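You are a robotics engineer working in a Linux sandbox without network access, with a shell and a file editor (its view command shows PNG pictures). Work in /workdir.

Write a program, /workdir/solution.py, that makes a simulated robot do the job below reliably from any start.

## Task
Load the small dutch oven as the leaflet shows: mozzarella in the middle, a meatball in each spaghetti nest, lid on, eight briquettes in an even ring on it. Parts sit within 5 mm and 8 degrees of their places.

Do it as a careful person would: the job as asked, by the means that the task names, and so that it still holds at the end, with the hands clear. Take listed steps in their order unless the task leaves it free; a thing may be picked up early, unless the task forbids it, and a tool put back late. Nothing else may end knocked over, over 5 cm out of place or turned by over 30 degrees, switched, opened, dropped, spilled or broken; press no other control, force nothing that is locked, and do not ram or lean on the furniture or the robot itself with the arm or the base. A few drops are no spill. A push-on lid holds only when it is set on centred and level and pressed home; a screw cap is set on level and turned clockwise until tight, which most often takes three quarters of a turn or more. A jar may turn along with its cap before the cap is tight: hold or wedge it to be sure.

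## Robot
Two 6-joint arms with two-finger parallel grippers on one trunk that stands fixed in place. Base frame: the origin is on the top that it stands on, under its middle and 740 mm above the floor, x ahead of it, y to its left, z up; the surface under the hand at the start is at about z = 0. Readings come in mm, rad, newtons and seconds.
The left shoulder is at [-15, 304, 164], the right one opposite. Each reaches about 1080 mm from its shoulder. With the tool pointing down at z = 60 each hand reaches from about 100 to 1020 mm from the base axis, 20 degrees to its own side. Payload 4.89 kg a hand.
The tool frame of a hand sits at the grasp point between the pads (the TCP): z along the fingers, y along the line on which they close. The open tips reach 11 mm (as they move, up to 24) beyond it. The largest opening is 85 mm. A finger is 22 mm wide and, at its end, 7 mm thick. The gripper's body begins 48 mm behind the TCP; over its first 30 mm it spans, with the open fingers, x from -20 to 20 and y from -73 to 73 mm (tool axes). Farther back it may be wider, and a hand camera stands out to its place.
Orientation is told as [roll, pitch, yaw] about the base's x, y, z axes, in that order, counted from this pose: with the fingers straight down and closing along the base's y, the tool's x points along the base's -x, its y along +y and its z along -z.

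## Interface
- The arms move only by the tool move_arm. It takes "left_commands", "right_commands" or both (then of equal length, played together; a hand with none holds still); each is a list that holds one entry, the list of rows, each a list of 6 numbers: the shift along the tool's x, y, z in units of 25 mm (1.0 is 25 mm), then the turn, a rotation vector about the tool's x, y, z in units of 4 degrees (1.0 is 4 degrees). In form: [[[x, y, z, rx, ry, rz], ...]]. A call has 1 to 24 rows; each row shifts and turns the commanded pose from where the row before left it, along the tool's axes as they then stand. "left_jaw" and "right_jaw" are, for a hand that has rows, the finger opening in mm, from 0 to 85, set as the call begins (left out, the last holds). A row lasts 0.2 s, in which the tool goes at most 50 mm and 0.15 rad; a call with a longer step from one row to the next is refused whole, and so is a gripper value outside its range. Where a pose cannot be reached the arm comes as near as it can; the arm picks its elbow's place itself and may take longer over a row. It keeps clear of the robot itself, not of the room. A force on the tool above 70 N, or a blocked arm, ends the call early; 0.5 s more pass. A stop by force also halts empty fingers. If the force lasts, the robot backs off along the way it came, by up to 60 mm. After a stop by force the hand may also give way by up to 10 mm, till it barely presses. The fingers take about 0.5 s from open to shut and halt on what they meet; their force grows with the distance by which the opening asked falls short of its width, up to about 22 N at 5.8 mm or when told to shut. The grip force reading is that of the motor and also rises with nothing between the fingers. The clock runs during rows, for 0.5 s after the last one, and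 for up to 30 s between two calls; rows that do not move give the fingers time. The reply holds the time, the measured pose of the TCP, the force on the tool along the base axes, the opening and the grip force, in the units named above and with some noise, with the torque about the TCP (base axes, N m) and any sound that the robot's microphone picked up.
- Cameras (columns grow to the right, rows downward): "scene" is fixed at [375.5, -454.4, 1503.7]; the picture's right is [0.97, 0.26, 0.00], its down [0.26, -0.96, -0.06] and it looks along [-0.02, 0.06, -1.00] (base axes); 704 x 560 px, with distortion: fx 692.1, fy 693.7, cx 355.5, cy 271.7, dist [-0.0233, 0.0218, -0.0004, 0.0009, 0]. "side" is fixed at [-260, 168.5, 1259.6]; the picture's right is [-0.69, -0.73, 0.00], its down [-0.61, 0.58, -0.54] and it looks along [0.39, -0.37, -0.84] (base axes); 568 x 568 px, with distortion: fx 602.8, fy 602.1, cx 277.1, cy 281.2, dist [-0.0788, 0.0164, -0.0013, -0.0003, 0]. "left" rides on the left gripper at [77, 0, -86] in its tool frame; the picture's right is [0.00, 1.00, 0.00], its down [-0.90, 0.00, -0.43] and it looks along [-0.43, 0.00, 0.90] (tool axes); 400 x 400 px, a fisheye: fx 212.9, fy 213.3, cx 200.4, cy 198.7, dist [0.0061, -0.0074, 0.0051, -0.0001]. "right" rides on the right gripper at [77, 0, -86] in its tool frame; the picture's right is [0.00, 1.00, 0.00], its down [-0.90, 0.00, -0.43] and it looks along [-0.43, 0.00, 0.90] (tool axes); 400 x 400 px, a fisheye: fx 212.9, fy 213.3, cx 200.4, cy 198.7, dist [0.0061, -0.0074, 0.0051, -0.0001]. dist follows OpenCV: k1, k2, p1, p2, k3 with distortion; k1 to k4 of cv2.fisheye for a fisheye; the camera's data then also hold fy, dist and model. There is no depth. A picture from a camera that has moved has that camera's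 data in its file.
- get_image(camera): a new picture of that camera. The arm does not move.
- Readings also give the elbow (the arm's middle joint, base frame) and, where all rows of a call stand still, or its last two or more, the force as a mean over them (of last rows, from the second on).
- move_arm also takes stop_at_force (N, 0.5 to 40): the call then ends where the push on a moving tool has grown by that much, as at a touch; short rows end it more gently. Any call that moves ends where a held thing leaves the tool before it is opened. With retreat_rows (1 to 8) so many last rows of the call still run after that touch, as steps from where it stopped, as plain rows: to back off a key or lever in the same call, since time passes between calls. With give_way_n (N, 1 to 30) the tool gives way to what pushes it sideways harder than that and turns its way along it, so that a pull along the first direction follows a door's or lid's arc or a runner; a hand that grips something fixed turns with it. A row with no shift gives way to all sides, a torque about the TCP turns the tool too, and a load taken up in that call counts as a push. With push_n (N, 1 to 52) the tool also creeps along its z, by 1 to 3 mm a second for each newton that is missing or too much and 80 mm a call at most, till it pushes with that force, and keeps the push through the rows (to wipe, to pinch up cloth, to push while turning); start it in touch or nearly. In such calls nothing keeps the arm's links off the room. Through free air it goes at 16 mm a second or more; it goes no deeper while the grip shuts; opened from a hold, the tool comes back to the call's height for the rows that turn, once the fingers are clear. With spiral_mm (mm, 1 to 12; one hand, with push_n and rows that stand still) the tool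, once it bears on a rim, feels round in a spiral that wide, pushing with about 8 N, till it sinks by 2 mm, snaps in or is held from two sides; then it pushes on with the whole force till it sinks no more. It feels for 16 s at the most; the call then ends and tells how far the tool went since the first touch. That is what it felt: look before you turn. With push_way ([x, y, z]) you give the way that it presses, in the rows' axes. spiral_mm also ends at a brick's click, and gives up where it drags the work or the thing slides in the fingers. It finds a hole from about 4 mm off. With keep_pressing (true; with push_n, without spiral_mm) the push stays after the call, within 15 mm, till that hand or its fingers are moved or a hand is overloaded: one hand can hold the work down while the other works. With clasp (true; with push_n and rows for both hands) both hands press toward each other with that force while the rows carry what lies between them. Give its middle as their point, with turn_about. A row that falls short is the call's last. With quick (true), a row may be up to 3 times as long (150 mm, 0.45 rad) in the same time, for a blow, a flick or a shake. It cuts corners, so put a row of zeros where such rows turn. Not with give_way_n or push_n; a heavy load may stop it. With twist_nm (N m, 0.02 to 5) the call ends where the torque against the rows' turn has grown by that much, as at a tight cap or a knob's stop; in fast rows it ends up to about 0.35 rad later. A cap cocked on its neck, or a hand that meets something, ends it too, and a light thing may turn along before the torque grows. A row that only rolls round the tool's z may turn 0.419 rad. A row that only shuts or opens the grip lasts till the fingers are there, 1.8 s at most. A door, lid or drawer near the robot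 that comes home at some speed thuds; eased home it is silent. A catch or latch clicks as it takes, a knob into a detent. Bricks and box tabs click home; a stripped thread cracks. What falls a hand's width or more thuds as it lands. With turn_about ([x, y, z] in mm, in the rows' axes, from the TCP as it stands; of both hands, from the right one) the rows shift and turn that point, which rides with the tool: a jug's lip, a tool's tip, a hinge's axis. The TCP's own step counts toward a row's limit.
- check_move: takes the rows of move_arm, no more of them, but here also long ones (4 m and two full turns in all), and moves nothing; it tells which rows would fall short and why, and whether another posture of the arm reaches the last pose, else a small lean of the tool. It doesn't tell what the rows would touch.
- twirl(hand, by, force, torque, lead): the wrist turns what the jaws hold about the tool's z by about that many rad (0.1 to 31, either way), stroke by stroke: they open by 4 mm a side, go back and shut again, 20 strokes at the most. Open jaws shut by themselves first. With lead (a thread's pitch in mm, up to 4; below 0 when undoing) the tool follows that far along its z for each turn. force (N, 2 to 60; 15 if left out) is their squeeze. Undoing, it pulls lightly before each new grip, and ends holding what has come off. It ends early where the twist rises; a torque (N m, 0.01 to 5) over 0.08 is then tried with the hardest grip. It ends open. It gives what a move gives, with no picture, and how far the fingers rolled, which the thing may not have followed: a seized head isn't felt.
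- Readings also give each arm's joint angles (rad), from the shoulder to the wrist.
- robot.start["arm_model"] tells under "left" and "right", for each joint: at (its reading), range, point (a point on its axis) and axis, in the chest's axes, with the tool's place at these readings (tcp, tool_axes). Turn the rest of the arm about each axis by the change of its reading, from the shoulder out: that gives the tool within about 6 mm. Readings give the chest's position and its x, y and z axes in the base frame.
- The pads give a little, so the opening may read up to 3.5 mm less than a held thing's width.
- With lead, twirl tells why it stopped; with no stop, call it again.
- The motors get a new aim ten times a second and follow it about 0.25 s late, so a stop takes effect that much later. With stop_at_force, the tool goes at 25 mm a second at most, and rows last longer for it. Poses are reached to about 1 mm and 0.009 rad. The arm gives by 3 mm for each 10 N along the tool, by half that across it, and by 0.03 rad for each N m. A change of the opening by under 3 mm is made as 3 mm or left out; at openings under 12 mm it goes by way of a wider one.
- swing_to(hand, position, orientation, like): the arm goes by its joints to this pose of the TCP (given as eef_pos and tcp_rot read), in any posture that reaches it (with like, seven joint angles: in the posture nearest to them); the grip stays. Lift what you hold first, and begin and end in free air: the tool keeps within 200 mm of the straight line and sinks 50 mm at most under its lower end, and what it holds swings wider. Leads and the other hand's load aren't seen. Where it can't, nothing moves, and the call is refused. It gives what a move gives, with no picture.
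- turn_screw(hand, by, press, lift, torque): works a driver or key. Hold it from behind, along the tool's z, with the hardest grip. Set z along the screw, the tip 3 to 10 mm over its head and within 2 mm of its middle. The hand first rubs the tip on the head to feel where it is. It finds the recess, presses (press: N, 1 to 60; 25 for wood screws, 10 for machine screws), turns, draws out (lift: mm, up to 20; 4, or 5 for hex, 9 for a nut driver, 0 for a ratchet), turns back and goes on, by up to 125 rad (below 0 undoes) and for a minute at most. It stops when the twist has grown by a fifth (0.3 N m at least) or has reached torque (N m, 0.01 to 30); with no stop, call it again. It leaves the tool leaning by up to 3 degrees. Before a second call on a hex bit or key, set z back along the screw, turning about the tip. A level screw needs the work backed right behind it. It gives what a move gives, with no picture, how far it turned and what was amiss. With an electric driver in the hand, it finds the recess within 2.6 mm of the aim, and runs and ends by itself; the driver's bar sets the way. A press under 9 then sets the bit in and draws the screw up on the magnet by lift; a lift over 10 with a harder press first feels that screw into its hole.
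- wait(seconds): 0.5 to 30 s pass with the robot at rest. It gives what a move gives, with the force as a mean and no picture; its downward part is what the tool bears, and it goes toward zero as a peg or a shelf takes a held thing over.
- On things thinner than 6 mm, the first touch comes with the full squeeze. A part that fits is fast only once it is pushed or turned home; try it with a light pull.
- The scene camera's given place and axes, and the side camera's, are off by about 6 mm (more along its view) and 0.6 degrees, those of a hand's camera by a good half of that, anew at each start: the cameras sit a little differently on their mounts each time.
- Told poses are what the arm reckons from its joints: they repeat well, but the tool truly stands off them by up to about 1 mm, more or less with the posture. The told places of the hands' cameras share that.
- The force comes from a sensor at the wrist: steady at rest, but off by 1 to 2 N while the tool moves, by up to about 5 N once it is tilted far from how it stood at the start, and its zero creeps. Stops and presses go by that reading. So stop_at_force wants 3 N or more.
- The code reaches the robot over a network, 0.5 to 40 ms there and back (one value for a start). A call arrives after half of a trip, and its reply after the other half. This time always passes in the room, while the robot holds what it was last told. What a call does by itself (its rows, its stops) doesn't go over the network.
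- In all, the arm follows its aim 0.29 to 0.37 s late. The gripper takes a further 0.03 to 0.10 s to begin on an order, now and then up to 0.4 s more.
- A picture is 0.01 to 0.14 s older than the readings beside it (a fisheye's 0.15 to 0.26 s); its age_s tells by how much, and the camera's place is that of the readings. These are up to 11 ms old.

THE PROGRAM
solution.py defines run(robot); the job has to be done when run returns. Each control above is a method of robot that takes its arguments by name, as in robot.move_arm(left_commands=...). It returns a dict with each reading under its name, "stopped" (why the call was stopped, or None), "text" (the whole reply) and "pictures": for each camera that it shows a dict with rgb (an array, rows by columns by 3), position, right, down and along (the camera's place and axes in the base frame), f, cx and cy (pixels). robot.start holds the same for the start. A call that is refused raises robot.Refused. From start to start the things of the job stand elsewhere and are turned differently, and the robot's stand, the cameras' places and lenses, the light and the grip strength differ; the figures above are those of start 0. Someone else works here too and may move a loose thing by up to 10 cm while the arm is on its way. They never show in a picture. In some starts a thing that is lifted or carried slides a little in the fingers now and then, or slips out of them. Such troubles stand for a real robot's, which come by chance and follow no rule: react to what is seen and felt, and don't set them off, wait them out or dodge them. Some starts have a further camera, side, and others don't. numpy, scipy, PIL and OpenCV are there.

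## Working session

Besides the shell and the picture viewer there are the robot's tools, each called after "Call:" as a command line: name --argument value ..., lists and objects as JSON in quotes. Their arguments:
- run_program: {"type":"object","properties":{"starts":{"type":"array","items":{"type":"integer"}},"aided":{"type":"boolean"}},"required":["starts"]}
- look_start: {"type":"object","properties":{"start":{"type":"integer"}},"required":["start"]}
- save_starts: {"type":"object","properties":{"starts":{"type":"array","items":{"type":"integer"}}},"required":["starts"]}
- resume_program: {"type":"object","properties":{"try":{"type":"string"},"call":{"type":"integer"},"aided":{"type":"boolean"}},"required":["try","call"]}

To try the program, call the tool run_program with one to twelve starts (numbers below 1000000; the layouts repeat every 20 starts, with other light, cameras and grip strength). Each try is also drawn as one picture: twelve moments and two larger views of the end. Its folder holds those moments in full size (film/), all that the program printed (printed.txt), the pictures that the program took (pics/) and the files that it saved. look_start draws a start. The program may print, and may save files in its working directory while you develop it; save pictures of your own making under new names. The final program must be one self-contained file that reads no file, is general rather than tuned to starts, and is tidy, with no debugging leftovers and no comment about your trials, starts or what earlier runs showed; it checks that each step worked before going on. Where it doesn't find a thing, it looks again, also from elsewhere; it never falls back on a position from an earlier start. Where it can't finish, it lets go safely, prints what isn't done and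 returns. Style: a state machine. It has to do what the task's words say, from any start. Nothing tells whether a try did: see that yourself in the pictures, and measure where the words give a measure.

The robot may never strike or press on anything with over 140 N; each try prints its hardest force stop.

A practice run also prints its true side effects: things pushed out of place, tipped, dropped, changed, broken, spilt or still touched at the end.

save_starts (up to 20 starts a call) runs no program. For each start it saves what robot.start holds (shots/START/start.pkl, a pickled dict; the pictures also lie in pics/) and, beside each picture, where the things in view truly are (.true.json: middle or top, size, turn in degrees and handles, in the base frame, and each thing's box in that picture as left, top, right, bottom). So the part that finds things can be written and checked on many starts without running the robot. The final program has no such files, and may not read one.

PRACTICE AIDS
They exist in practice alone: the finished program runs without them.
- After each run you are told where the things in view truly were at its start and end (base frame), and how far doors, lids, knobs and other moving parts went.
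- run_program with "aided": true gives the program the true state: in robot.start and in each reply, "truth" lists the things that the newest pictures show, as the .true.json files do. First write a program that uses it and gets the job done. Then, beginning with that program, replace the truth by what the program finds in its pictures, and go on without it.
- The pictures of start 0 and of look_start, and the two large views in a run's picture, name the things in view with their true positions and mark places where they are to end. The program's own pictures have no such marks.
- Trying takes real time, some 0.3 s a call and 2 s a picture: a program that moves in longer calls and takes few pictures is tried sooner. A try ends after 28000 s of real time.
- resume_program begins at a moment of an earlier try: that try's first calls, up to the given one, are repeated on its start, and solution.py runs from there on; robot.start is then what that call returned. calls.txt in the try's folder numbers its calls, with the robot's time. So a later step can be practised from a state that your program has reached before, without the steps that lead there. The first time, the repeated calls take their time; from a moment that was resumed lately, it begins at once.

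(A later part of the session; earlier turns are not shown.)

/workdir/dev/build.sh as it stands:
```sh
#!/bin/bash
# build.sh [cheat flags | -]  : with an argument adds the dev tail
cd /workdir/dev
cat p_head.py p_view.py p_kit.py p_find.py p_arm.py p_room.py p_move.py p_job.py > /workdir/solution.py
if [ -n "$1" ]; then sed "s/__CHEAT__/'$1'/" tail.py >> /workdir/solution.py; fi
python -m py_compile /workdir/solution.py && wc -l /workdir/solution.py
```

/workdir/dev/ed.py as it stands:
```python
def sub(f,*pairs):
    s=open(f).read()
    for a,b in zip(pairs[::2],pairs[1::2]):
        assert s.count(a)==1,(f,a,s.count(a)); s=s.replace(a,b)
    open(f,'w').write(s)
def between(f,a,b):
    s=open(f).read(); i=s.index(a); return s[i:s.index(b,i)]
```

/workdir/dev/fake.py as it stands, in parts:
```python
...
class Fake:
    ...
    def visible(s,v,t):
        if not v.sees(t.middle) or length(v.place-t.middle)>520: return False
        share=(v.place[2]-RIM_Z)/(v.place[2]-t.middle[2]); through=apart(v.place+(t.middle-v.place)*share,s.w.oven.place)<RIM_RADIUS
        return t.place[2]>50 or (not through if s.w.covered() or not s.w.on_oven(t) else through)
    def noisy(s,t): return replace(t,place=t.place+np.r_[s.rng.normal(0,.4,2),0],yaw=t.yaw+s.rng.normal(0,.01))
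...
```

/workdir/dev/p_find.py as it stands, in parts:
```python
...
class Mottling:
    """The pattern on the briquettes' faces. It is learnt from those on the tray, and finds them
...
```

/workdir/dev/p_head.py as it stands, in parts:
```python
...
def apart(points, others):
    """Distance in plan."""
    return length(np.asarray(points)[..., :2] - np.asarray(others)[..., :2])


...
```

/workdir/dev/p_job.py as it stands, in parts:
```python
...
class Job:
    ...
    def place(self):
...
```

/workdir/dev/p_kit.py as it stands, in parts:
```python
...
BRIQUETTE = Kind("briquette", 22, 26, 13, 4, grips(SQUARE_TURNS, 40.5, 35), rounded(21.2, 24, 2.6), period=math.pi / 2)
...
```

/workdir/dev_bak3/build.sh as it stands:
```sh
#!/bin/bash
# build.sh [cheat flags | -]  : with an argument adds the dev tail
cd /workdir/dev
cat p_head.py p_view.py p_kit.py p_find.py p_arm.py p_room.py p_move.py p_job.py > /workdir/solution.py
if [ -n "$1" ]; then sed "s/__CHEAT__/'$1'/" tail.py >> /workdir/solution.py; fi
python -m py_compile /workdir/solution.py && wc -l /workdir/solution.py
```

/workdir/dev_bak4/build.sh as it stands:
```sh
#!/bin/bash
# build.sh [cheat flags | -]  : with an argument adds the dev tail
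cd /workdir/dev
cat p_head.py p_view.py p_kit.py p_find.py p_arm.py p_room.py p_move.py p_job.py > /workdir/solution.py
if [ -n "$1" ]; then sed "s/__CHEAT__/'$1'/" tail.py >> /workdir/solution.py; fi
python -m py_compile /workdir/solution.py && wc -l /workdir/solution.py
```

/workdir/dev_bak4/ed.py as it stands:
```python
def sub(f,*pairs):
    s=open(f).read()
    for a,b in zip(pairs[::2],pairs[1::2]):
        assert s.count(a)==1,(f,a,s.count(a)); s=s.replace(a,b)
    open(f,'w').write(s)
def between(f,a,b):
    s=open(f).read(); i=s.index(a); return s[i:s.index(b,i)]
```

```bash
cd /workdir/dev; cat fake.py; cat tail.py; cat score.py t62.py t64.py
```

```text
"""offline kinematic run of the job with truth perception"""
import sys, time, io, contextlib, traceback
import lib
from lib import *
G=vars(lib)
np.set_printoptions(precision=0,suppress=True,linewidth=200)
RM=pickle.load(open('/workdir/dev/rooms.pkl','rb')); KN={k.name:k for k in (MOZZARELLA,NEST,MEATBALL,BRIQUETTE,LID)}
TILT=math.atan2(.43,.9); CAM=np.array([[0,-math.cos(TILT),-math.sin(TILT)],[1,0,0],[0,-math.sin(TILT),math.cos(TILT)]])
class Refused(Exception): pass
class Fake:
    Refused=Refused
    def __init__(s,lay,trouble=0,seed=0):
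        s.start=start(lay%20); o,lp,ly,T=RM[lay%20]; s.rng=np.random.default_rng(seed+lay); s.trouble=trouble
        s.w=Room(Spot(o.copy()),Spot(lp,ly),[Spot(p.copy(),y,KN[k]) for p,y,k in T])
        s.st={k:dict(p=np.array(s.start[k+'_eef_pos'],float),R=Rotation.from_euler('xyz',s.start[k+'_tcp_rot']).as_matrix()@TOOL_DOWN,w=85.,held=None) for k in('left','right')}
        s.t=0; s.calls=0; s.pics=0; s.events=[]; s.moved=False
    def reply(s,stopped=None):
        r=dict(stopped=stopped,text='',time_s=s.t); s.calls+=1
        for k,a in s.st.items():
            r[k+'_eef_pos']=a['p'].copy(); r[k+'_tcp_rot']=Rotation.from_matrix(a['R']@TOOL_DOWN).as_euler('xyz'); r[k+'_gripper_width']=a['w']; r[k+'_grasp_force']=10. if a['held'] else 0.; r[k+'_contact_force']=[0,0,0]; r[k+'_torque']=[0,0,0]
        return r
    def wait(s,seconds): s.t+=seconds; return s.reply()
    def check_move(s,**k): return dict(text='fine')
    def settle(s,t):
        if t.kind is LID: t.place=at_height(t.place,(LID_SEAT if apart(t.place,s.w.oven.place)<3.2 else LID_SEAT+4) if apart(t.place,s.w.oven.place)<100 else 0)
        else: t.place=s.w.stand(t.kind,t.place).place
        s.w.things.append(t)
    def clear(s,t,p): return apart(p,s.w.oven.place)>t.kind.radius+RIM_RADIUS+8 and all(apart(p,o.place)>t.kind.radius+o.kind.radius+2 for o in s.w.things if o is not t) and all(apart(p,s.start['arm_model'][k]['point'][0][:2]@np.array(s.start['chest axes'])[:2]+s.start['chest position'])>t.kind.radius+85 for k in s.st) and (p-s.w.leaflet.place)[0]<-t.kind.radius+(0 if abs((p-s.w.leaflet.place)[1])<210+t.kind.radius else 120) and p[0]>80+t.kind.radius/2
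    def move_arm(s,**k):
        side='left' if 'left_commands' in k else 'right'; a=s.st[side]; rows=k[side+'_commands'][0]; s.t+=0.5
        assert len(rows)<=24
        if side+'_jaw' in k:
            ask=k[side+'_jaw']
            if a['held'] and ask>a['w']: s.settle(a['held'][0]); a['held']=None
            if not a['held']:
                tip=a['p']+a['R'][:,2]*12; near=[t for t in s.w.things if length(t.place+UP*t.kind.grip_z-tip)<18 and not (t.kind in FOOD and s.w.covered())]
                near.sort(key=lambda t:length(t.place+UP*t.kind.grip_z-tip))
                a['w'],old=ask,a['w']
                if near and ask<old:
                    t=near[0]; wd=t.kind.grips[0].width if t.kind is not LID or abs(a['R'][:,1]@heading(np.array(t.yaw)))<.5 else BAR_LENGTH
                    if ask<wd:
                        a['w']=wd; s.w.things.remove(t); a['held']=(t,(t.place+UP*t.kind.grip_z-a['p'])@a['R'],t.yaw-math.atan2(-a['R'][0,1],a['R'][1,1]))
                        s.drop=s.t+s.rng.uniform(1,6) if s.rng.random()<s.trouble else 1e9
        for r in rows:
            r=np.array(r); assert length(r[:3])*25<=50.01 and length(r[3:])*4*DEG<=0.1501,('row too long',r)
            a['p']=a['p']+a['R']@r[:3]*25; a['R']=a['R']@Rotation.from_rotvec(r[3:]*4*DEG).as_matrix(); s.t+=0.2
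            if a['held']:
                t,off,dy=a['held']; t.place=a['p']+a['R']@off-UP*t.kind.grip_z; t.yaw=dy+math.atan2(-a['R'][0,1],a['R'][1,1])
                if 'stop_at_force' in k and t.place[2]<0: return s.reply('as was asked')
                if s.t>s.drop and 'stop_at_force' not in k:
                    for _ in range(200):
                        p=t.place+np.r_[s.rng.normal(0,8+_,2),0]
                        if s.clear(t,p) or apart(p,s.w.oven.place)<(90-t.kind.radius if t.kind is not LID else 30): break
                    t.place=p; t.yaw+=s.rng.normal(0,.3); s.settle(t); a['held']=None; a['w']-=3; s.events.append('drop %s %s'%(t.kind.name,t.place)); return s.reply('the held thing left the tool')
            elif a['w']<1 and (lid:=s.w.lid()):
                tip=a['p']+a['R'][:,2]*tip_reach(0); d=apart(tip,lid.place)
                if tip[2]<lid.place[2]+LID_EDGE+2 and 84<d<105: lid.place=lid.place+at_height(tip-lid.place,0)/d*(d-84)
        if s.trouble and not a['held'] and len(rows)>8 and s.rng.random()<s.trouble/8:
            ts=[t for t in s.w.things if not s.w.on_oven(t)]
            if ts:
                t=min(ts,key=lambda t:apart(t.place,a['p']))
                for _ in range(50):
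                    p=t.place+heading(np.array(s.rng.uniform(0,7)))*s.rng.uniform(40,100)
                    if s.clear(t,p): t.place=p; s.events.append('moved %s %s'%(t.kind.name,p)); break
        return s.reply()
    def get_image(s,camera):
        a=s.st[camera]; p=dict(s.start['pictures'][camera]); ax=a['R']@CAM; s.pics+=1; s.t+=0.3
        p.update(position=a['p']+a['R']@CAMERA_IN_TOOL,right=ax[:,0],down=ax[:,1],along=ax[:,2]); return dict(pictures={camera:p})
    def visible(s,v,t):
        if not v.sees(t.middle) or length(v.place-t.middle)>520: return False
        share=(v.place[2]-RIM_Z)/(v.place[2]-t.middle[2]); through=apart(v.place+(t.middle-v.place)*share,s.w.oven.place)<RIM_RADIUS
        return t.place[2]>50 or (not through if s.w.covered() or not s.w.on_oven(t) else through)
    def noisy(s,t): return replace(t,place=t.place+np.r_[s.rng.normal(0,.4,2),0],yaw=t.yaw+s.rng.normal(0,.01))
def patch(F):
    w=F.w; allthings=lambda:w.things+[a['held'][0] for a in F.st.values() if a['held']]
    G['find_oven']=lambda views:w.oven.place.copy(); G['find_leaflet']=lambda v,o:w.leaflet; G['find_ears']=lambda v,c:0.
    def fit_rings(views,rings,rough,free=None,calibrate=False):
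        if rings is G['OVEN_RINGS']: p=None if w.covered() else w.oven.place
        else: p=w.lid() and w.lid().place
        return (p.copy(),np.eye(3),np.zeros(6)) if p is not None and length(p-rough)<16 else None
    G['fit_rings']=fit_rings
    G['spot_lids']=lambda v,c,r:[at_height(t.place,c[2]) for t in w.things if t.kind is LID and F.visible(v,t) and apart(t.place,c)<r and abs(t.place[2]-c[2])<30]
    G['fit_lid']=lambda vs,rough,*a,**k:next((F.noisy(t) for t in allthings() if t.kind is LID and length(t.place-rough)<16),None)
    G['spot_parts']=lambda v,k,c,r:[replace(t) for t in w.things if t.kind is k and F.visible(v,t) and apart(t.place,c)<r and abs(t.place[2]-c[2])<15]
    G['fit_part']=lambda vs,rough,*a,**k:next((replace(F.noisy(t),brim=rough.brim) for t in allthings() if t.kind is rough.kind and length(t.place-rough.place)<8),None)
def go(lay,verbose=False,trouble=0,seed=0):
    F=Fake(lay,trouble,seed); patch(F); job=Job(F); out=io.StringIO(); t0=time.time(); n=[0]
    for st in State:
        if st is not State.END:
            def g(f=getattr(job,st.name.lower()),st=st):
                n[0]+=1
                if verbose: print(st.name,job.arm.side[0],job.step,job.goal and job.goal.kind.name,job.arm.pose[:3],job.arm.pose[3:]/DEG,*F.events); F.events.clear()
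                return f()
            setattr(job,st.name.lower(),g)
    with contextlib.redirect_stdout(sys.stdout if verbose else out):
        try: job.run()
        except Exception: print(traceback.format_exc())
    w=F.w; ok=0
    for kind,r,turn in PLAN:
        t=w.nearest(kind,w.oven.place+heading(np.array(turn))*r,4.5); ok+=t is not None
    lines=Counter(out.getvalue().strip().split('\n'))
    print(lay,'OK ' if ok==16 else 'BAD %d'%ok,'t=%d calls=%d pics=%d states=%d cpu=%d'%(F.t,F.calls,F.pics,n[0],time.time()-t0),'ev',len(F.events),'|'.join('%dx %s'%(c,l) for l,c in lines.items() if 'is loaded' not in l)[:420],flush=True)
    return job,F
if __name__=='__main__':
    a=sys.argv[1:]; v='-v' in a; a=[x for x in a if x!='-v']; tr=0
    if a[0]=='-t': tr=float(a[1]); a=a[2:]
    for lay in a: go(int(lay),v,tr)


# ================================================================ DEV
import pickle, time, traceback
CHEAT = __CHEAT__
_T = dict(truth=None, log=[], out=open("trace.txt", "w"), job=None, state=None, time=0, n=0)
_K = {'mozz': MOZZARELLA, 'nest': NEST, 'meat': MEATBALL, 'briq': BRIQUETTE, 'lid': LID}
np.set_printoptions(precision=1, suppress=True, linewidth=200)
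def _p(*a): builtins.print(*a, file=_T['out'], flush=True)
import builtins
_SAID = Counter()
def print(*a):
    m = ' '.join(map(str, a)); _SAID[m] += 1
    if _SAID[m] == 1: builtins.print(m)
def _true(kind): return [t for t in _T['truth'] or [] if any(n in t['name'] and k is kind for n, k in _K.items())]
def _err(spot):
    ts = _true(spot.kind)
    if not ts: return '(no truth)'
    t = min(ts, key=lambda t: apart(np.array(t['centre']), spot.place))
    d = spot.place - np.array([*t['centre'][:2], t['foot_top_z'][0]])
    return '%s%s%s' % (d, ' y%.0f' % (wrap(spot.yaw - t['yaw'] * DEG, spot.kind.period) / DEG) if spot.kind.period else '', ' TILT%d' % t['tilt'] if t['tilt'] > 2 else '')
class _Robot:
    def __init__(s, r): s.r = r; s.start = r.start; s.Refused = r.Refused
    def __getattr__(s, name):
        def call(**k):
            rep = getattr(s.r, name)(**k); _T['n'] += 1
            _T['time'] = rep.get('time_s', _T['time'])
            if name == 'get_image':
                _T['truth'] = rep.get('truth'); j = _T['job']; a = j.arm if j.arm.side == k['camera'] else j.arm.other
                _T['log'].append(dict(cam=k['camera'], opening=a.opening, mount=a.mount, truth=_T['truth'], state=_T['state'], n=_T['n'], pose=a.pose.copy(),
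                                      oven=j.room.oven and (j.room.oven.place.copy(), j.room.oven.yaw), thing=j.thing and (j.thing.kind.name, j.thing.place.copy(), j.thing.yaw)))
                _p('    pic', len(_T['log']) - 1, 'call', _T['n'], k['camera'], a.pose[:3], a.pose[3:] / DEG)
            elif name == 'move_arm':
                side = 'left' if 'left_commands' in k else 'right'
                if rep['stopped'] or 'stop_at_force' in k or side + '_jaw' in k and k[side + '_jaw'] < 85 or 'ound' in rep['text']:
                    _p('     ', _T['n'], 'jaw %.2f' % k[side + '_jaw'] if side + '_jaw' in k else 'rows %d' % len(k[side + '_commands'][0]), np.array(rep[side + '_eef_pos']), 'F', np.array(rep[side + '_contact_force']),
                       'w', rep[side + '_gripper_width'], 'g', rep[side + '_grasp_force'], (rep['stopped'] or '')[:70], rep['text'][rep['text'].find('ound') - 1:][:70] if 'ound' in rep['text'] else '')
            elif name == 'check_move' and 'short' in rep['text']: _p('      check:', rep['text'][:200])
            return rep
        return call
def _wrap(name):
    f = getattr(Job, name)
    def g(self):
        _T['state'] = name; t0 = time.process_time()
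        _p('%s t=%.0f call=%d %s %s' % (name.upper(), _T['time'], _T['n'], self.arm.side, self.goal.kind.name if self.goal else ''))
        try: return f(self)
        except Snag as e: _p('   SNAG', e); raise
        finally:
            if name in ('approach', 'pick') and self.thing: _p('   thing', self.thing.place, 'q%.2f' % self.thing.match, 'err', _err(self.thing))
            if name == 'measure': _p('   measured oven', self.room.oven.place, '%.1f' % (self.room.oven.yaw / DEG), 'mount', self.arm.mount is not None and np.r_[self.arm.mount[:3], self.arm.mount[3:] / DEG].round(2).tolist())
            if name == 'inspect':
                _p('   oven', self.room.oven.place, '%.1f' % (self.room.oven.yaw / DEG), 'done', len(self.done), 'cpu %.1f' % (time.process_time() - t0))
                for t in self.room.things:
                    if self.room.on_oven(t) and (t.place[2] > 50 or not self.room.covered()):
                        gs = min((self.goal_of(s) for s in range(len(PLAN)) if PLAN[s][0] is t.kind), key=lambda g: apart(g.place, t.place))
                        _p('     ', t.kind.name[:4], 'off goal', t.place - gs.place, '%.0f' % (wrap(t.yaw - gs.yaw, t.kind.period) / DEG) if t.kind.period else '', 'q%.2f' % t.match, 'err', _err(t), 'tilt %.1f' % (t.tilt / DEG) if t.tilt else '')
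    setattr(Job, name, g)
for _s in State:
    if _s is not State.END: _wrap(_s.name.lower())
_scan = Job.scan
def _scan2(self, view, centre, reach, renew=True):
    _scan(self, view, centre, reach, renew)
    room = self.room
    if _T['truth'] is not None and renew:
        for t in room.things:
            ts = _true(t.kind)
            if apart(t.place, centre) < reach and room.shows(view, t) and not any(apart(np.array(x['centre']), t.place) < 10 for x in ts): _p('   GHOST', t.kind.name, t.place, 'q%.2f' % t.match)
    if reach > 200: _p('   known', dict(Counter(t.kind.name[:4] for t in room.things)))
Job.scan = _scan2
_fl = fit_lid
def fit_lid(views, rough):
    r = _fl(views, rough)
    if _T['state'] in ('place', 'pick'): _p('   lid fit', r and (r.place, round(r.tilt / DEG, 1), round(r.yaw / DEG, 1)), [(t['centre'], t['tilt'], t['yaw']) for t in _true(LID)])
    return r
_ms = Arm.mean_squeeze
def _ms2(self):
    f = _ms(self); _p('        mean squeeze %.2f w %.1f' % (f, self.opening)); return f
Arm.mean_squeeze = _ms2
_sv = Arm.view
def _view(self):
    v = _sv(self); j = _T['job']
    if self.load and self.load is not LID and _true(self.load):
        t = min(_true(self.load), key=lambda t: length(np.array(t['centre']) - self.pose[:3])); pose = grip_poses(Spot(np.zeros(3), 0, self.load), j.held[0], [0], np.array([j.held[1]]))[0, 0]
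        _p('   in hand', (np.array(t['centre']) - self.pose[:3]) @ self.axes - (UP * self.load.height / 2 - pose[:3]) @ tool_axes(pose), 'tilt', t['tilt'], 'yaw %.0f' % (wrap(t['yaw'] * DEG - self.pose[3], math.pi / 2) / DEG) if self.load.period else '')
    return v
Arm.view = _view
def run(robot):
    job = _T['job'] = Job(_Robot(robot))
    try: job.run()
    except Exception: _p(traceback.format_exc()); print(traceback.format_exc()[-600:])
    print('time %.0f calls %d pics %d cpu %.0f snags %d' % (_T['time'], _T['n'], len(_T['log']), time.process_time(), job.snags), 'retries', {k: v for k, v in job.tries.items() if v > 1}, 'repeats', [v for v in _SAID.values() if v > 1])
    pickle.dump(_T['log'], open('log.pkl', 'wb'))
"""Final offsets from the truth of aided logs: python score.py RUNS"""
from lib import *
OY={0:-400,1:-250,2:-500,3:-400,4:-100,5:0,6:-500,7:-300,8:-500,9:-250,10:0,11:-350,12:-500,13:-100,14:-500,15:0,16:-200,17:-500,18:-100,19:-100}
allm=[]
for d in sys.argv[1:]:
    d=d.rstrip('/'); L=pickle.load(open(d+'/log.pkl','rb')); s=int(d.split('start')[1])%20
    o=np.array([275 if s==9 else 325,OY[s],0.])
    last={}
    for l in L:
        for t in l['truth'] or []:
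            c=np.array(t['centre'])
            for i,(k,r,a) in enumerate(PLAN):
                if k.name[:4] in t['name'] or (k is LID and 'lid' in t['name']):
                    g=o+heading(np.array(a))*r
                    if apart(c,g)<15 and (c[2]<70 if i<7 else 110<c[2]<127): last[i]=(c-g,t)
    out=[]
    for i in range(16):
        out.append('%.1f'%np.hypot(*last[i][0][:2]) if i in last else '--')
        if 4<=i<7 and i in last: allm.append((np.hypot(*last[i][0][:2]),apart(last[i][0],last[i-3][0]),last[i][1]['tilt']))
    print(os.path.basename(d),'|',out[0],'|',*out[1:4],'|',*out[4:7],'|',out[7],'|',*out[8:],'| tilt',[last[i][1]['tilt'] for i in range(4,7) if i in last])
a=np.array(allm); print('meatball off nominal',np.percentile(a[:,0],[50,90,97,100]).round(1),'off nest',np.percentile(a[:,1],[50,90,97,100]).round(1))
import sys,re,os
for d in sys.argv[1:]:
    T=open(d+'/trace.txt').read().split('\n')
    for i,l in enumerate(T):
        if l.startswith('PLACE') and 'meatball' in l:
            j=i+1
            while j<len(T) and not T[j].startswith(('INSPECT','RECOVER','MEASURE')): j+=1
            blk=T[i:j]; pic=[b for b in blk if 'pic ' in b]; ih=[b for b in blk if 'in hand' in b]; rows=[b for b in blk if ' rows ' in b]; jw=[b for b in blk if ' jaw ' in b]
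            if not(pic and ih and rows and jw): continue
            k=j+1
            while k<len(T) and not T[k][:1].isupper(): k+=1
            m=[b for b in T[j:k] if 'meat off' in b]
            pk=[b for b in T[max(i-12,0):i] if 'jaw 25' in b]
            print(os.path.basename(d)[-7:],re.search(r'\] (\[.*\])',pic[0]).group(1),'g',pk[-1].split(' w ')[1][:12] if pk else '',ih[0].strip()[8:],'| z',re.search(r'\[(.*?)\]',rows[-1]).group(1).split()[2],'F',re.search(r'F (\[.*?\])',rows[-1]).group(1),'T' if 'stopped' in rows[-1] else ' ','|',m[-1].split('goal')[1].split('q')[0] if m else '',re.findall('TILT\d+',m[-1]) if m else '')
# gap of the new hand model to the rim at the end of every recorded placement
from lib import *
import re
OY={0:-400,1:-250,2:-500,3:-400,4:-100,5:0,6:-500,7:-300,8:-500,9:-250,10:0,11:-350,12:-500,13:-100,14:-500,15:0,16:-200,17:-500,18:-100,19:-100}
R=[]
for d in sys.argv[1:]:
    T=open(d+'/trace.txt').read().split('\n'); s=int(d.split('start')[1])%20; c=np.array([275 if s==9 else 325,OY[s],0.])
    for i,l in enumerate(T):
        if l.startswith('PLACE') and ('meatball' in l or 'nest' in l):
            j=i+1
            while j<len(T) and not T[j][:1].isupper(): j+=1
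            blk=T[i:j]; pic=[b for b in blk if 'pic ' in b]; rows=[b for b in blk if ' rows ' in b]; jw=[b for b in blk if ' jaw ' in b]
            if not(pic and rows and jw): continue
            ang=np.array(re.search(r'\] \[(.*)\]',pic[0]).group(1).split(),float)*DEG
            p=np.r_[np.array(re.search(r'\[(.*?)\]',rows[-1]).group(1).split(),float),ang]
            out=[]
            for w in (float(re.search(r' w ([\d.]+)',x).group(1)) for x in (rows[-1],jw[0])):
                b=hand_balls(w); P=p[:3]+b[:,:3]@tool_axes(p).T
                out.append((wall_gap(np.c_[P,b[:,3]],c,(85,0),(RIM_RADIUS-2.5,RIM_Z-2.5))-b[:,3]).min())
            R.append((round(out[0],1),round(out[1],1),l.split()[-1],os.path.basename(d),round(p[2],1),np.round(ang/DEG).tolist(),'T' if 'stopped' in rows[-1] else ''))
for r in sorted(R)[:26]: print(*r)
```

```bash
cd /workdir/dev; cp -r /workdir/dev /workdir/dev_bak7 2>/dev/null; ./build.sh -; python - <<'E'
from ed import *
sub('fake.py',"def go(lay,","""    Mottling.learn=lambda s,v,spot:None
    Mottling.find=lambda s,v,c,r:[F.noisy(t) for t in w.things if t.kind is BRIQUETTE and F.visible(v,t) and apart(t.place,c)<r and t.place[2]>50]
def go(lay,""")
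E
(time python fake.py -v 0 | cut -c1-150) 2>&1 | tail -80
```

```text
1704 /workdir/solution.py
SURVEY r None None [ 379. -567.  301.] [-0. -0.]
MEASURE r None None [ 379. -567.  301.] [-0. -0.]
INSPECT r None None [ 310. -416.  218.] [105.  13.]
APPROACH r 0 mozzarella [ 352. -448.  147.] [-60.  13.]
SEARCH r 0 mozzarella [ 352. -448.  147.] [-60.  13.]
APPROACH r 0 mozzarella [ 321. -118.  229.] [-0. 13.]
PICK r 0 mozzarella [280. -47.  94.] [-45.  13.]
PLACE r 0 mozzarella [242.  -7.  72.] [21.  7.]
INSPECT r 0 mozzarella [ 326. -400.  159.] [-0.  7.]
APPROACH r 1 nest [ 380. -400.  147.] [-0. 13.]
PICK r 1 nest [ 244. -139.   96.] [75. 13.]
PLACE r 1 nest [ 231. -192.   70.] [10.  7.]
INSPECT r 1 nest [ 378. -400.  159.] [0. 7.]
APPROACH r 2 nest [ 380. -400.  147.] [-0. 13.]
PICK r 2 nest [280. -64.  96.] [75. 13.]
PLACE r 2 nest [ 264. -119.   70.] [60. -7.]
INSPECT r 2 nest [ 299. -356.  159.] [120.  -7.]
APPROACH r 3 nest [ 310. -346.  147.] [105.  13.]
PICK r 3 nest [246. -31.  96.] [165.  13.]
PLACE r 3 nest [297. -43.  70.] [155.  14.]
INSPECT r 3 nest [ 300. -443.  159.] [45. 14.]
APPROACH r 4 meatball [ 324. -344.  147.] [90. 13.]
PICK r 4 meatball [268. -47.  96.] [15. 13.]
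PLACE r 4 meatball [214. -61.  76.] [35. -0.]
INSPECT r 4 meatball [ 377. -401.  159.] [-30.  -0.]
APPROACH r 5 meatball [ 378. -414.  147.] [-15.  13.]
PICK r 5 meatball [ 243. -131.   96.] [-15.  13.]
PLACE r 5 meatball [ 191. -115.   75.] [28.  7.]
INSPECT r 5 meatball [ 301. -354.  159.] [15.  7.]
APPROACH r 6 meatball [ 378. -386.  147.] [15. 13.]
PICK r 6 meatball [ 218. -169.   96.] [ 0. 13.]
PLACE r 6 meatball [ 164. -168.   75.] [-110.   -7.]
INSPECT r 6 meatball [ 301. -444.  159.] [-165.   -7.]
APPROACH r 7 lid [ 378. -414.  147.] [-15.  13.]
DRAG r 7 lid [ 302. -626.  140.] [45. 25.]
APPROACH r 7 lid [ 428. -628.   86.] [45. 25.]
PICK r 7 lid [ 385. -616.  154.] [45. 13.]
PLACE r 7 lid [ 348. -655.   84.] [14. 28.]
INSPECT r 7 lid [ 326. -400.  190.] [-0. 28.]
APPROACH r 8 briquette [ 380. -400.  224.] [ 0. 13.]
PICK r 8 briquette [ 496. -167.   96.] [45. 13.]
PLACE r 8 briquette [ 462. -207.   70.] [ 0. 14.]
INSPECT r 8 briquette [ 277. -448.  186.] [45. 14.]
APPROACH r 9 briquette [ 324. -344.  224.] [90. 13.]
PICK r 9 briquette [ 506. -140.   96.] [-0. 13.]
PLACE r 9 briquette [ 457. -139.   69.] [ 4. 21.]
INSPECT r 9 briquette [ 253. -394.  187.] [90. 21.]
APPROACH r 10 briquette [ 324. -344.  224.] [90. 13.]
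PICK r 10 briquette [478. -94.  96.] [135.  13.]
PLACE r 10 briquette [ 517. -138.   70.] [ 94. -14.]
INSPECT r 10 briquette [ 329. -471.  186.] [180. -14.]
APPROACH r 11 briquette [ 380. -400.  224.] [ 0. 13.]
PICK r 11 briquette [ 510. -146.   96.] [105.  13.]
PLACE r 11 briquette [ 526. -201.   70.] [-0.  7.]
INSPECT r 11 briquette [ 275. -348.  186.] [45.  7.]
APPROACH r 12 briquette [ 378. -386.  224.] [15. 13.]
PICK r 12 briquette [497. -58.  96.] [15. 13.]
PLACE r 12 briquette [443. -72.  70.] [101.  -0.]
INSPECT r 12 briquette [ 375. -451.  186.] [45.  0.]
APPROACH r 13 briquette [ 324. -344.  224.] [90. 13.]
PICK r 13 briquette [472. -26.  96.] [135.  13.]
PLACE r 13 briquette [510. -64.  70.] [91.  0.]
INSPECT r 13 briquette [ 324. -329.  186.] [-0.  0.]
APPROACH r 14 briquette [ 380. -400.  224.] [-0. 13.]
PICK r 14 briquette [492.  -4.  96.] [-0. 13.]
PLACE r 14 briquette [436.  -4.  70.] [ 6. -0.]
INSPECT r 14 briquette [ 396. -400.  186.] [-90.   0.]
APPROACH r 15 briquette [ 380. -400.  224.] [ 0. 13.]
PICK r 15 briquette [503. -53.  96.] [-90.  13.]
PLACE r 15 briquette [504.   3.  70.] [-1.  0.]
INSPECT r 15 briquette [ 375. -350.  186.] [-45.   0.]
FINISH r None briquette [ 380. -400.  224.] [ 0. 13.]
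The oven is loaded.
0 OK  t=598 calls=255 pics=71 states=72 cpu=44 ev 0 1x 

real	0m46.456s
user	0m41.885s
sys	0m0.757s
```

```bash
cd /workdir/dev; cat > leans.sh <<'E'
for l in "$@"; do python fake.py -v $l > cache/fake_$l.txt 2>&1; echo "$(tail -1 cache/fake_$l.txt | cut -c1-200) | $(grep -E '^PLACE . [0-6] ' cache/fake_$l.txt | sed -E 's/^PLACE (.) ([0-9]) .*\[ *(-?[0-9]+)\. +(-?[0-9]+)\.\].*/\1\4/' | tr '\n' ' ')"; done
E
(OMP_NUM_THREADS=1 bash leans.sh 1 2 3 4 5 6 7 8 9 > o1.txt &  OMP_NUM_THREADS=1 bash leans.sh 10 11 12 13 14 15 16 17 18 19 > o2.txt; wait); cat o1.txt o2.txt
```

```text
1 OK  t=586 calls=244 pics=70 states=70 cpu=43 ev 0 1x  | r14 r-0 r-7 r-7 r0 r0 r7 
2 OK  t=598 calls=247 pics=70 states=70 cpu=53 ev 0 1x  | r7 r0 r21 r-7 r7 r7 r14 
3 OK  t=579 calls=252 pics=71 states=72 cpu=66 ev 0 1x  | r7 r0 r-7 r14 r0 r7 r7 
4 OK  t=623 calls=260 pics=75 states=73 cpu=43 ev 0 1x  | l28 l0 l14 l21 l0 l7 l7 
5 OK  t=627 calls=261 pics=74 states=71 cpu=39 ev 0 1x  | l28 l7 l14 l14 l7 l14 l21 
6 OK  t=601 calls=248 pics=70 states=70 cpu=31 ev 0 1x  | r7 r7 r-14 r-7 r7 r7 r14 
7 OK  t=586 calls=253 pics=71 states=72 cpu=57 ev 0 1x  | r7 r-0 r-7 r14 r0 r0 r7 
8 OK  t=591 calls=250 pics=70 states=70 cpu=38 ev 0 1x  | r7 r7 r-14 r14 r7 r7 r14 
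9 OK  t=615 calls=263 pics=72 states=75 cpu=65 ev 0 1x  | r14 r-0 r0 r14 r-0 r0 r7 
10 OK  t=617 calls=260 pics=75 states=73 cpu=38 ev 0 1x  | l28 l7 l14 l14 l7 l14 l-14 
11 OK  t=599 calls=260 pics=72 states=74 cpu=55 ev 0 1x  | r7 r0 r-7 r14 r0 r7 r7 
12 OK  t=590 calls=245 pics=70 states=70 cpu=31 ev 0 1x  | r7 r7 r21 r0 r7 r14 r-21 
13 OK  t=593 calls=252 pics=75 states=73 cpu=54 ev 0 1x  | l21 l-0 l7 l14 l0 l7 l14 
14 OK  t=587 calls=245 pics=70 states=70 cpu=32 ev 0 1x  | r7 r7 r-14 r-7 r7 r14 r14 
15 OK  t=629 calls=259 pics=74 states=71 cpu=31 ev 0 1x  | l28 l14 l14 l14 l14 l-14 l21 
16 OK  t=601 calls=248 pics=70 states=70 cpu=50 ev 0 1x  | r-14 r-7 r0 r-14 r0 r0 r-7 
17 OK  t=576 calls=245 pics=70 states=70 cpu=29 ev 0 1x  | r7 r7 r21 r0 r7 r14 r28 
18 OK  t=612 calls=253 pics=75 states=73 cpu=48 ev 0 1x  | l14 l-0 l7 l-7 l0 l7 l7 
19 OK  t=604 calls=259 pics=76 states=75 cpu=63 ev 0 1x  | l21 l0 l7 l14 l0 l7 l7 
```

```bash
cd /workdir/dev; ./build.sh -
```

```text
1704 /workdir/solution.py
```

Call:
run_program --starts '[65,75,77,72,70,74]' --aided true

```text
start 65: the program ran to its end; ended at 719 s after 424 calls; force stops 0; side effects: none; picture: runs/031_start65/film.png
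truly, at the start (base frame, mm): small oven lid middle [268.0, -320.0, 26.0], turned -87.0 degrees; mozzarella piece middle [220.0, 406.0, 15.0], turned 77.0 degrees; spaghetti nest middle [286.0, 382.0, 17.0], turned -103.0 degrees; frozen meatball middle [206.0, 347.0, 18.0], turned -103.0 degrees; spaghetti nest middle [267.0, 302.0, 17.0], turned -33.0 degrees; frozen meatball middle [192.0, 289.0, 18.0], turned -3.0 degrees; spaghetti nest middle [249.0, 222.0, 17.0], turned 37.0 degrees; frozen meatball middle [179.0, 230.0, 18.0], turned 97.0 degrees; quick-light briquette middle [441.0, 418.0, 17.0], turned -93.0 degrees; quick-light briquette middle [437.0, 351.0, 17.0], turned -88.0 degrees; quick-light briquette middle [432.0, 283.0, 17.0], turned -95.0 degrees; quick-light briquette middle [428.0, 215.0, 17.0], turned -98.0 degrees; quick-light briquette middle [509.0, 414.0, 17.0], turned -100.0 degrees; quick-light briquette middle [505.0, 346.0, 17.0], turned -100.0 degrees; quick-light briquette middle [500.0, 278.0, 17.0], turned -95.0 degrees; quick-light briquette middle [496.0, 211.0, 17.0], turned -100.0 degrees
truly, at the end (base frame, mm): small oven lid middle [324.0, -1.0, 124.0], turned -90.0 degrees; mozzarella piece middle [325.0, 0.0, 44.0], turned 31.0 degrees; spaghetti nest middle [300.0, -46.0, 46.0], turned -28.0 degrees; frozen meatball middle [300.0, -45.0, 58.0], turned -58.0 degrees; spaghetti nest middle [298.0, 45.0, 46.0], turned -63.0 degrees; frozen meatball middle [298.0, 44.0, 58.0], turned -18.0 degrees; spaghetti nest middle [379.0, 0.0, 46.0], turned -98.0 degrees; frozen meatball middle [378.0, 1.0, 58.0], turned 126.0 degrees; quick-light briquette middle [325.0, 71.0, 123.0], turned 90.0 degrees; quick-light briquette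 middle [375.0, -52.0, 123.0], turned 45.0 degrees; quick-light briquette middle [325.0, -73.0, 123.0], turned 0.0 degrees; quick-light briquette middle [253.0, -2.0, 123.0], turned -89.0 degrees; quick-light briquette middle [376.0, 49.0, 123.0], turned -135.0 degrees; quick-light briquette middle [396.0, 0.0, 123.0], turned 90.0 degrees; quick-light briquette middle [274.0, 50.0, 123.0], turned -135.0 degrees; quick-light briquette middle [276.0, -50.0, 123.0], turned -135.0 degrees
The oven is loaded.
time 719 calls 424 pics 75 cpu 60 snags 0 retries {} repeats []

start 75: the program ran to its end; ended at 718 s after 414 calls; force stops 0; side effects: none; picture: runs/031_start75/film.png
truly, at the start (base frame, mm): small oven lid middle [259.0, -297.0, 26.0], turned 97.0 degrees; mozzarella piece middle [205.0, 410.0, 15.0], turned 78.0 degrees; spaghetti nest middle [272.0, 388.0, 17.0], turned -102.0 degrees; frozen meatball middle [193.0, 352.0, 18.0], turned -102.0 degrees; spaghetti nest middle [255.0, 308.0, 17.0], turned -32.0 degrees; frozen meatball middle [180.0, 293.0, 18.0], turned -2.0 degrees; spaghetti nest middle [238.0, 228.0, 17.0], turned 38.0 degrees; frozen meatball middle [168.0, 234.0, 18.0], turned 98.0 degrees; quick-light briquette middle [448.0, 402.0, 17.0], turned -91.0 degrees; quick-light briquette middle [446.0, 335.0, 17.0], turned -87.0 degrees; quick-light briquette middle [443.0, 267.0, 17.0], turned -94.0 degrees; quick-light briquette middle [441.0, 199.0, 17.0], turned -97.0 degrees; quick-light briquette middle [516.0, 400.0, 17.0], turned -99.0 degrees; quick-light briquette middle [514.0, 332.0, 17.0], turned -98.0 degrees; quick-light briquette middle [511.0, 264.0, 17.0], turned -93.0 degrees; quick-light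 briquette middle [509.0, 196.0, 17.0], turned -99.0 degrees
truly, at the end (base frame, mm): small oven lid middle [325.0, 0.0, 124.0], turned 89.0 degrees; mozzarella piece middle [324.0, 0.0, 44.0], turned 47.0 degrees; spaghetti nest middle [299.0, -46.0, 46.0], turned -27.0 degrees; frozen meatball middle [299.0, -44.0, 59.0], turned -53.0 degrees; spaghetti nest middle [298.0, 44.0, 46.0], turned -63.0 degrees; frozen meatball middle [297.0, 44.0, 58.0], turned -62.0 degrees; frozen meatball middle [375.0, 0.0, 58.0], turned 140.0 degrees; quick-light briquette middle [327.0, 72.0, 123.0], turned 0.0 degrees; quick-light briquette middle [375.0, -51.0, 123.0], turned -45.0 degrees; quick-light briquette middle [324.0, -73.0, 123.0], turned -91.0 degrees; quick-light briquette middle [275.0, -48.0, 123.0], turned -135.0 degrees; quick-light briquette middle [376.0, 51.0, 123.0], turned -135.0 degrees; quick-light briquette middle [395.0, 1.0, 123.0], turned 180.0 degrees; quick-light briquette middle [275.0, 50.0, 123.0], turned -46.0 degrees; quick-light briquette middle [253.0, -1.0, 123.0], turned 180.0 degrees; grooved post middle [468.0, 636.0, 74.0], turned -90.0 degrees
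The oven is loaded.
time 718 calls 414 pics 74 cpu 57 snags 0 retries {} repeats []

start 77: the program ran to its end; ended at 723 s after 414 calls; force stops 0; side effects: none; picture: runs/031_start77/film.png
truly, at the start (base frame, mm): small oven lid middle [183.0, -797.0, 26.0], turned 161.0 degrees; mozzarella piece middle [153.0, -133.0, 15.0], turned 93.0 degrees; spaghetti nest middle [224.0, -138.0, 17.0], turned -87.0 degrees; frozen meatball middle [156.0, -193.0, 18.0], turned -87.0 degrees; spaghetti nest middle [228.0, -220.0, 17.0], turned -17.0 degrees; frozen meatball middle [159.0, -253.0, 18.0], turned 13.0 degrees; spaghetti nest middle [232.0, -301.0, 17.0], turned 53.0 degrees; frozen meatball middle [162.0, -313.0, 18.0], turned 113.0 degrees; quick-light briquette middle [430.0, -106.0, 17.0], turned -79.0 degrees; quick-light briquette middle [443.0, -173.0, 17.0], turned -74.0 degrees; quick-light briquette middle [455.0, -240.0, 17.0], turned -81.0 degrees; quick-light briquette middle [468.0, -306.0, 17.0], turned -84.0 degrees; quick-light briquette middle [497.0, -93.0, 17.0], turned -86.0 degrees; quick-light briquette middle [510.0, -160.0, 17.0], turned -85.0 degrees; quick-light briquette middle [522.0, -227.0, 17.0], turned -80.0 degrees; quick-light briquette middle [535.0, -294.0, 17.0], turned -86.0 degrees
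truly, at the end (base frame, mm): small oven lid middle [327.0, -500.0, 124.0], turned -90.0 degrees; mozzarella piece middle [325.0, -500.0, 44.0], turned 17.0 degrees; spaghetti nest middle [300.0, -546.0, 46.0], turned 124.0 degrees; frozen meatball middle [378.0, -498.0, 58.0], turned -165.0 degrees; spaghetti nest middle [378.0, -500.0, 46.0], turned -63.0 degrees; frozen meatball middle [301.0, -454.0, 58.0], turned -63.0 degrees; spaghetti nest middle [301.0, -455.0, 46.0], turned -53.0 degrees; frozen meatball middle [300.0, -549.0, 58.0], turned 58.0 degrees; quick-light briquette middle [399.0, -498.0, 123.0], turned -90.0 degrees; quick-light briquette middle [328.0, -429.0, 123.0], turned 0.0 degrees; quick-light briquette middle [277.0, -551.0, 123.0], turned 45.0 degrees; quick-light briquette middle [325.0, -571.0, 123.0], turned -89.0 degrees; quick-light briquette middle [378.0, -450.0, 123.0], turned 135.0 degrees; quick-light briquette middle [278.0, -450.0, 123.0], turned 45.0 degrees; quick-light briquette middle [257.0, -501.0, 123.0], turned 90.0 degrees; quick-light briquette middle [377.0, -550.0, 123.0], turned 135.0 degrees
The oven is loaded.
time 723 calls 414 pics 74 cpu 52 snags 0 retries {3: 2} repeats []

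start 72: the program ran to its end; ended at 778 s after 440 calls; force stops 0; side effects: none; picture: runs/031_start72/film.png
truly, at the start (base frame, mm): small oven lid middle [202.0, -803.0, 26.0], turned 158.0 degrees; mozzarella piece middle [168.0, -136.0, 15.0], turned 91.0 degrees; spaghetti nest middle [238.0, -143.0, 17.0], turned -89.0 degrees; frozen meatball middle [168.0, -196.0, 18.0], turned -89.0 degrees; spaghetti nest middle [239.0, -225.0, 17.0], turned -19.0 degrees; frozen meatball middle [169.0, -256.0, 18.0], turned 11.0 degrees; spaghetti nest middle [240.0, -307.0, 17.0], turned 51.0 degrees; frozen meatball middle [170.0, -316.0, 18.0], turned 111.0 degrees; quick-light briquette middle [415.0, -89.0, 17.0], turned -92.0 degrees; quick-light briquette middle [411.0, -157.0, 17.0], turned -88.0 degrees; quick-light briquette middle [407.0, -224.0, 17.0], turned -95.0 degrees; quick-light briquette middle [404.0, -292.0, 17.0], turned -98.0 degrees; quick-light briquette middle [483.0, -92.0, 17.0], turned -100.0 degrees; quick-light briquette middle [479.0, -160.0, 17.0], turned -99.0 degrees; quick-light briquette middle [475.0, -228.0, 17.0], turned -94.0 degrees; quick-light briquette middle [471.0, -296.0, 17.0], turned -100.0 degrees
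truly, at the end (base frame, mm): small oven lid middle [325.0, -502.0, 124.0], turned -89.0 degrees; mozzarella piece middle [326.0, -501.0, 44.0], turned 31.0 degrees; spaghetti nest middle [298.0, -546.0, 46.0], turned 121.0 degrees; frozen meatball middle [377.0, -502.0, 58.0], turned -165.0 degrees; spaghetti nest middle [377.0, -501.0, 46.0], turned -65.0 degrees; frozen meatball middle [298.0, -456.0, 58.0], turned -49.0 degrees; spaghetti nest middle [299.0, -456.0, 46.0], turned -39.0 degrees; frozen meatball middle [299.0, -548.0, 58.0], turned 60.0 degrees; quick-light briquette middle [415.0, -89.0, 17.0], turned -92.0 degrees; quick-light briquette middle [411.0, -157.0, 17.0], turned -88.0 degrees; quick-light briquette middle [407.0, -224.0, 17.0], turned -95.0 degrees; quick-light briquette middle [253.0, -508.0, 123.0], turned 90.0 degrees; quick-light briquette middle [483.0, -92.0, 17.0], turned -100.0 degrees; quick-light briquette middle [479.0, -160.0, 17.0], turned -99.0 degrees; quick-light briquette middle [475.0, -228.0, 17.0], turned -94.0 degrees; quick-light briquette middle [274.0, -552.0, 123.0], turned -45.0 degrees
pick: the fingers met something on their way to the briquette
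Not done: 7 x briquette
time 778 calls 440 pics 80 cpu 56 snags 8 retries {9: 9} repeats [8]

start 70: the program ran to its end; ended at 736 s after 417 calls; force stops 0; side effects: none; picture: runs/031_start70/film.png
truly, at the start (base frame, mm): small oven lid middle [337.0, -319.0, 26.0], turned -71.0 degrees; mozzarella piece middle [233.0, 396.0, 15.0], turned 79.0 degrees; spaghetti nest middle [300.0, 375.0, 17.0], turned -101.0 degrees; frozen meatball middle [221.0, 338.0, 18.0], turned -101.0 degrees; spaghetti nest middle [284.0, 294.0, 17.0], turned -31.0 degrees; frozen meatball middle [210.0, 279.0, 18.0], turned -1.0 degrees; spaghetti nest middle [268.0, 214.0, 17.0], turned 39.0 degrees; frozen meatball middle [198.0, 220.0, 18.0], turned 99.0 degrees; quick-light briquette middle [407.0, 405.0, 17.0], turned -81.0 degrees; quick-light briquette middle [416.0, 337.0, 17.0], turned -77.0 degrees; quick-light briquette middle [426.0, 270.0, 17.0], turned -84.0 degrees; quick-light briquette middle [435.0, 203.0, 17.0], turned -87.0 degrees; quick-light briquette middle [474.0, 414.0, 17.0], turned -89.0 degrees; quick-light briquette middle [484.0, 347.0, 17.0], turned -88.0 degrees; quick-light briquette middle [493.0, 279.0, 17.0], turned -83.0 degrees; quick-light briquette middle [503.0, 212.0, 17.0], turned -89.0 degrees
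truly, at the end (base frame, mm): small oven lid middle [325.0, 0.0, 124.0], turned -90.0 degrees; mozzarella piece middle [325.0, 1.0, 44.0], turned 34.0 degrees; spaghetti nest middle [300.0, -45.0, 46.0], turned -25.0 degrees; frozen meatball middle [300.0, -46.0, 58.0], turned 37.0 degrees; spaghetti nest middle [299.0, 45.0, 46.0], turned -61.0 degrees; frozen meatball middle [298.0, 44.0, 58.0], turned -30.0 degrees; spaghetti nest middle [378.0, 0.0, 46.0], turned -81.0 degrees; frozen meatball middle [377.0, 1.0, 58.0], turned 113.0 degrees; quick-light briquette middle [396.0, 1.0, 123.0], turned -180.0 degrees; quick-light briquette middle [377.0, -49.0, 123.0], turned -135.0 degrees; quick-light briquette middle [326.0, -71.0, 123.0], turned -180.0 degrees; quick-light briquette middle [254.0, 0.0, 123.0], turned -90.0 degrees; quick-light briquette middle [375.0, 51.0, 123.0], turned -134.0 degrees; quick-light briquette middle [326.0, 71.0, 123.0], turned 180.0 degrees; quick-light briquette middle [275.0, 50.0, 123.0], turned -135.0 degrees; quick-light briquette middle [275.0, -51.0, 123.0], turned -44.0 degrees
The oven is loaded.
time 736 calls 417 pics 75 cpu 63 snags 0 retries {} repeats []

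start 74: the program ran to its end; ended at 723 s after 426 calls; force stops 0; side effects: none; picture: runs/031_start74/film.png
truly, at the start (base frame, mm): small oven lid middle [236.0, -800.0, 26.0], turned 38.0 degrees; mozzarella piece middle [144.0, -148.0, 15.0], turned 120.0 degrees; spaghetti nest middle [209.0, -120.0, 17.0], turned -60.0 degrees; frozen meatball middle [173.0, -200.0, 18.0], turned -60.0 degrees; spaghetti nest middle [249.0, -191.0, 17.0], turned 10.0 degrees; frozen meatball middle [203.0, -252.0, 18.0], turned 40.0 degrees; spaghetti nest middle [290.0, -263.0, 17.0], turned 80.0 degrees; frozen meatball middle [233.0, -304.0, 18.0], turned 140.0 degrees; quick-light briquette middle [465.0, -102.0, 17.0], turned -94.0 degrees; quick-light briquette middle [459.0, -169.0, 17.0], turned -90.0 degrees; quick-light briquette middle [453.0, -237.0, 17.0], turned -97.0 degrees; quick-light briquette middle [447.0, -305.0, 17.0], turned -100.0 degrees; quick-light briquette middle [533.0, -108.0, 17.0], turned -102.0 degrees; quick-light briquette middle [527.0, -175.0, 17.0], turned -101.0 degrees; quick-light briquette middle [521.0, -243.0, 17.0], turned -96.0 degrees; quick-light briquette middle [515.0, -311.0, 17.0], turned -102.0 degrees
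truly, at the end (base frame, mm): small oven lid middle [327.0, -501.0, 124.0], turned 90.0 degrees; mozzarella piece middle [327.0, -500.0, 44.0], turned 30.0 degrees; spaghetti nest middle [300.0, -547.0, 46.0], turned -151.0 degrees; frozen meatball middle [380.0, -499.0, 58.0], turned -135.0 degrees; spaghetti nest middle [300.0, -453.0, 46.0], turned -36.0 degrees; frozen meatball middle [300.0, -454.0, 58.0], turned -3.0 degrees; spaghetti nest middle [379.0, -500.0, 46.0], turned 21.0 degrees; frozen meatball middle [301.0, -547.0, 58.0], turned 92.0 degrees; quick-light briquette middle [398.0, -502.0, 123.0], turned -90.0 degrees; quick-light briquette middle [256.0, -501.0, 123.0], turned 90.0 degrees; quick-light briquette middle [377.0, -550.0, 123.0], turned -135.0 degrees; quick-light briquette middle [276.0, -550.0, 123.0], turned 45.0 degrees; quick-light briquette middle [377.0, -450.0, 123.0], turned 135.0 degrees; quick-light briquette middle [276.0, -451.0, 123.0], turned 45.0 degrees; quick-light briquette middle [326.0, -429.0, 123.0], turned -180.0 degrees; quick-light briquette middle [326.0, -572.0, 123.0], turned 90.0 degrees
The oven is loaded.
time 723 calls 426 pics 75 cpu 59 snags 0 retries {3: 2} repeats []
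```

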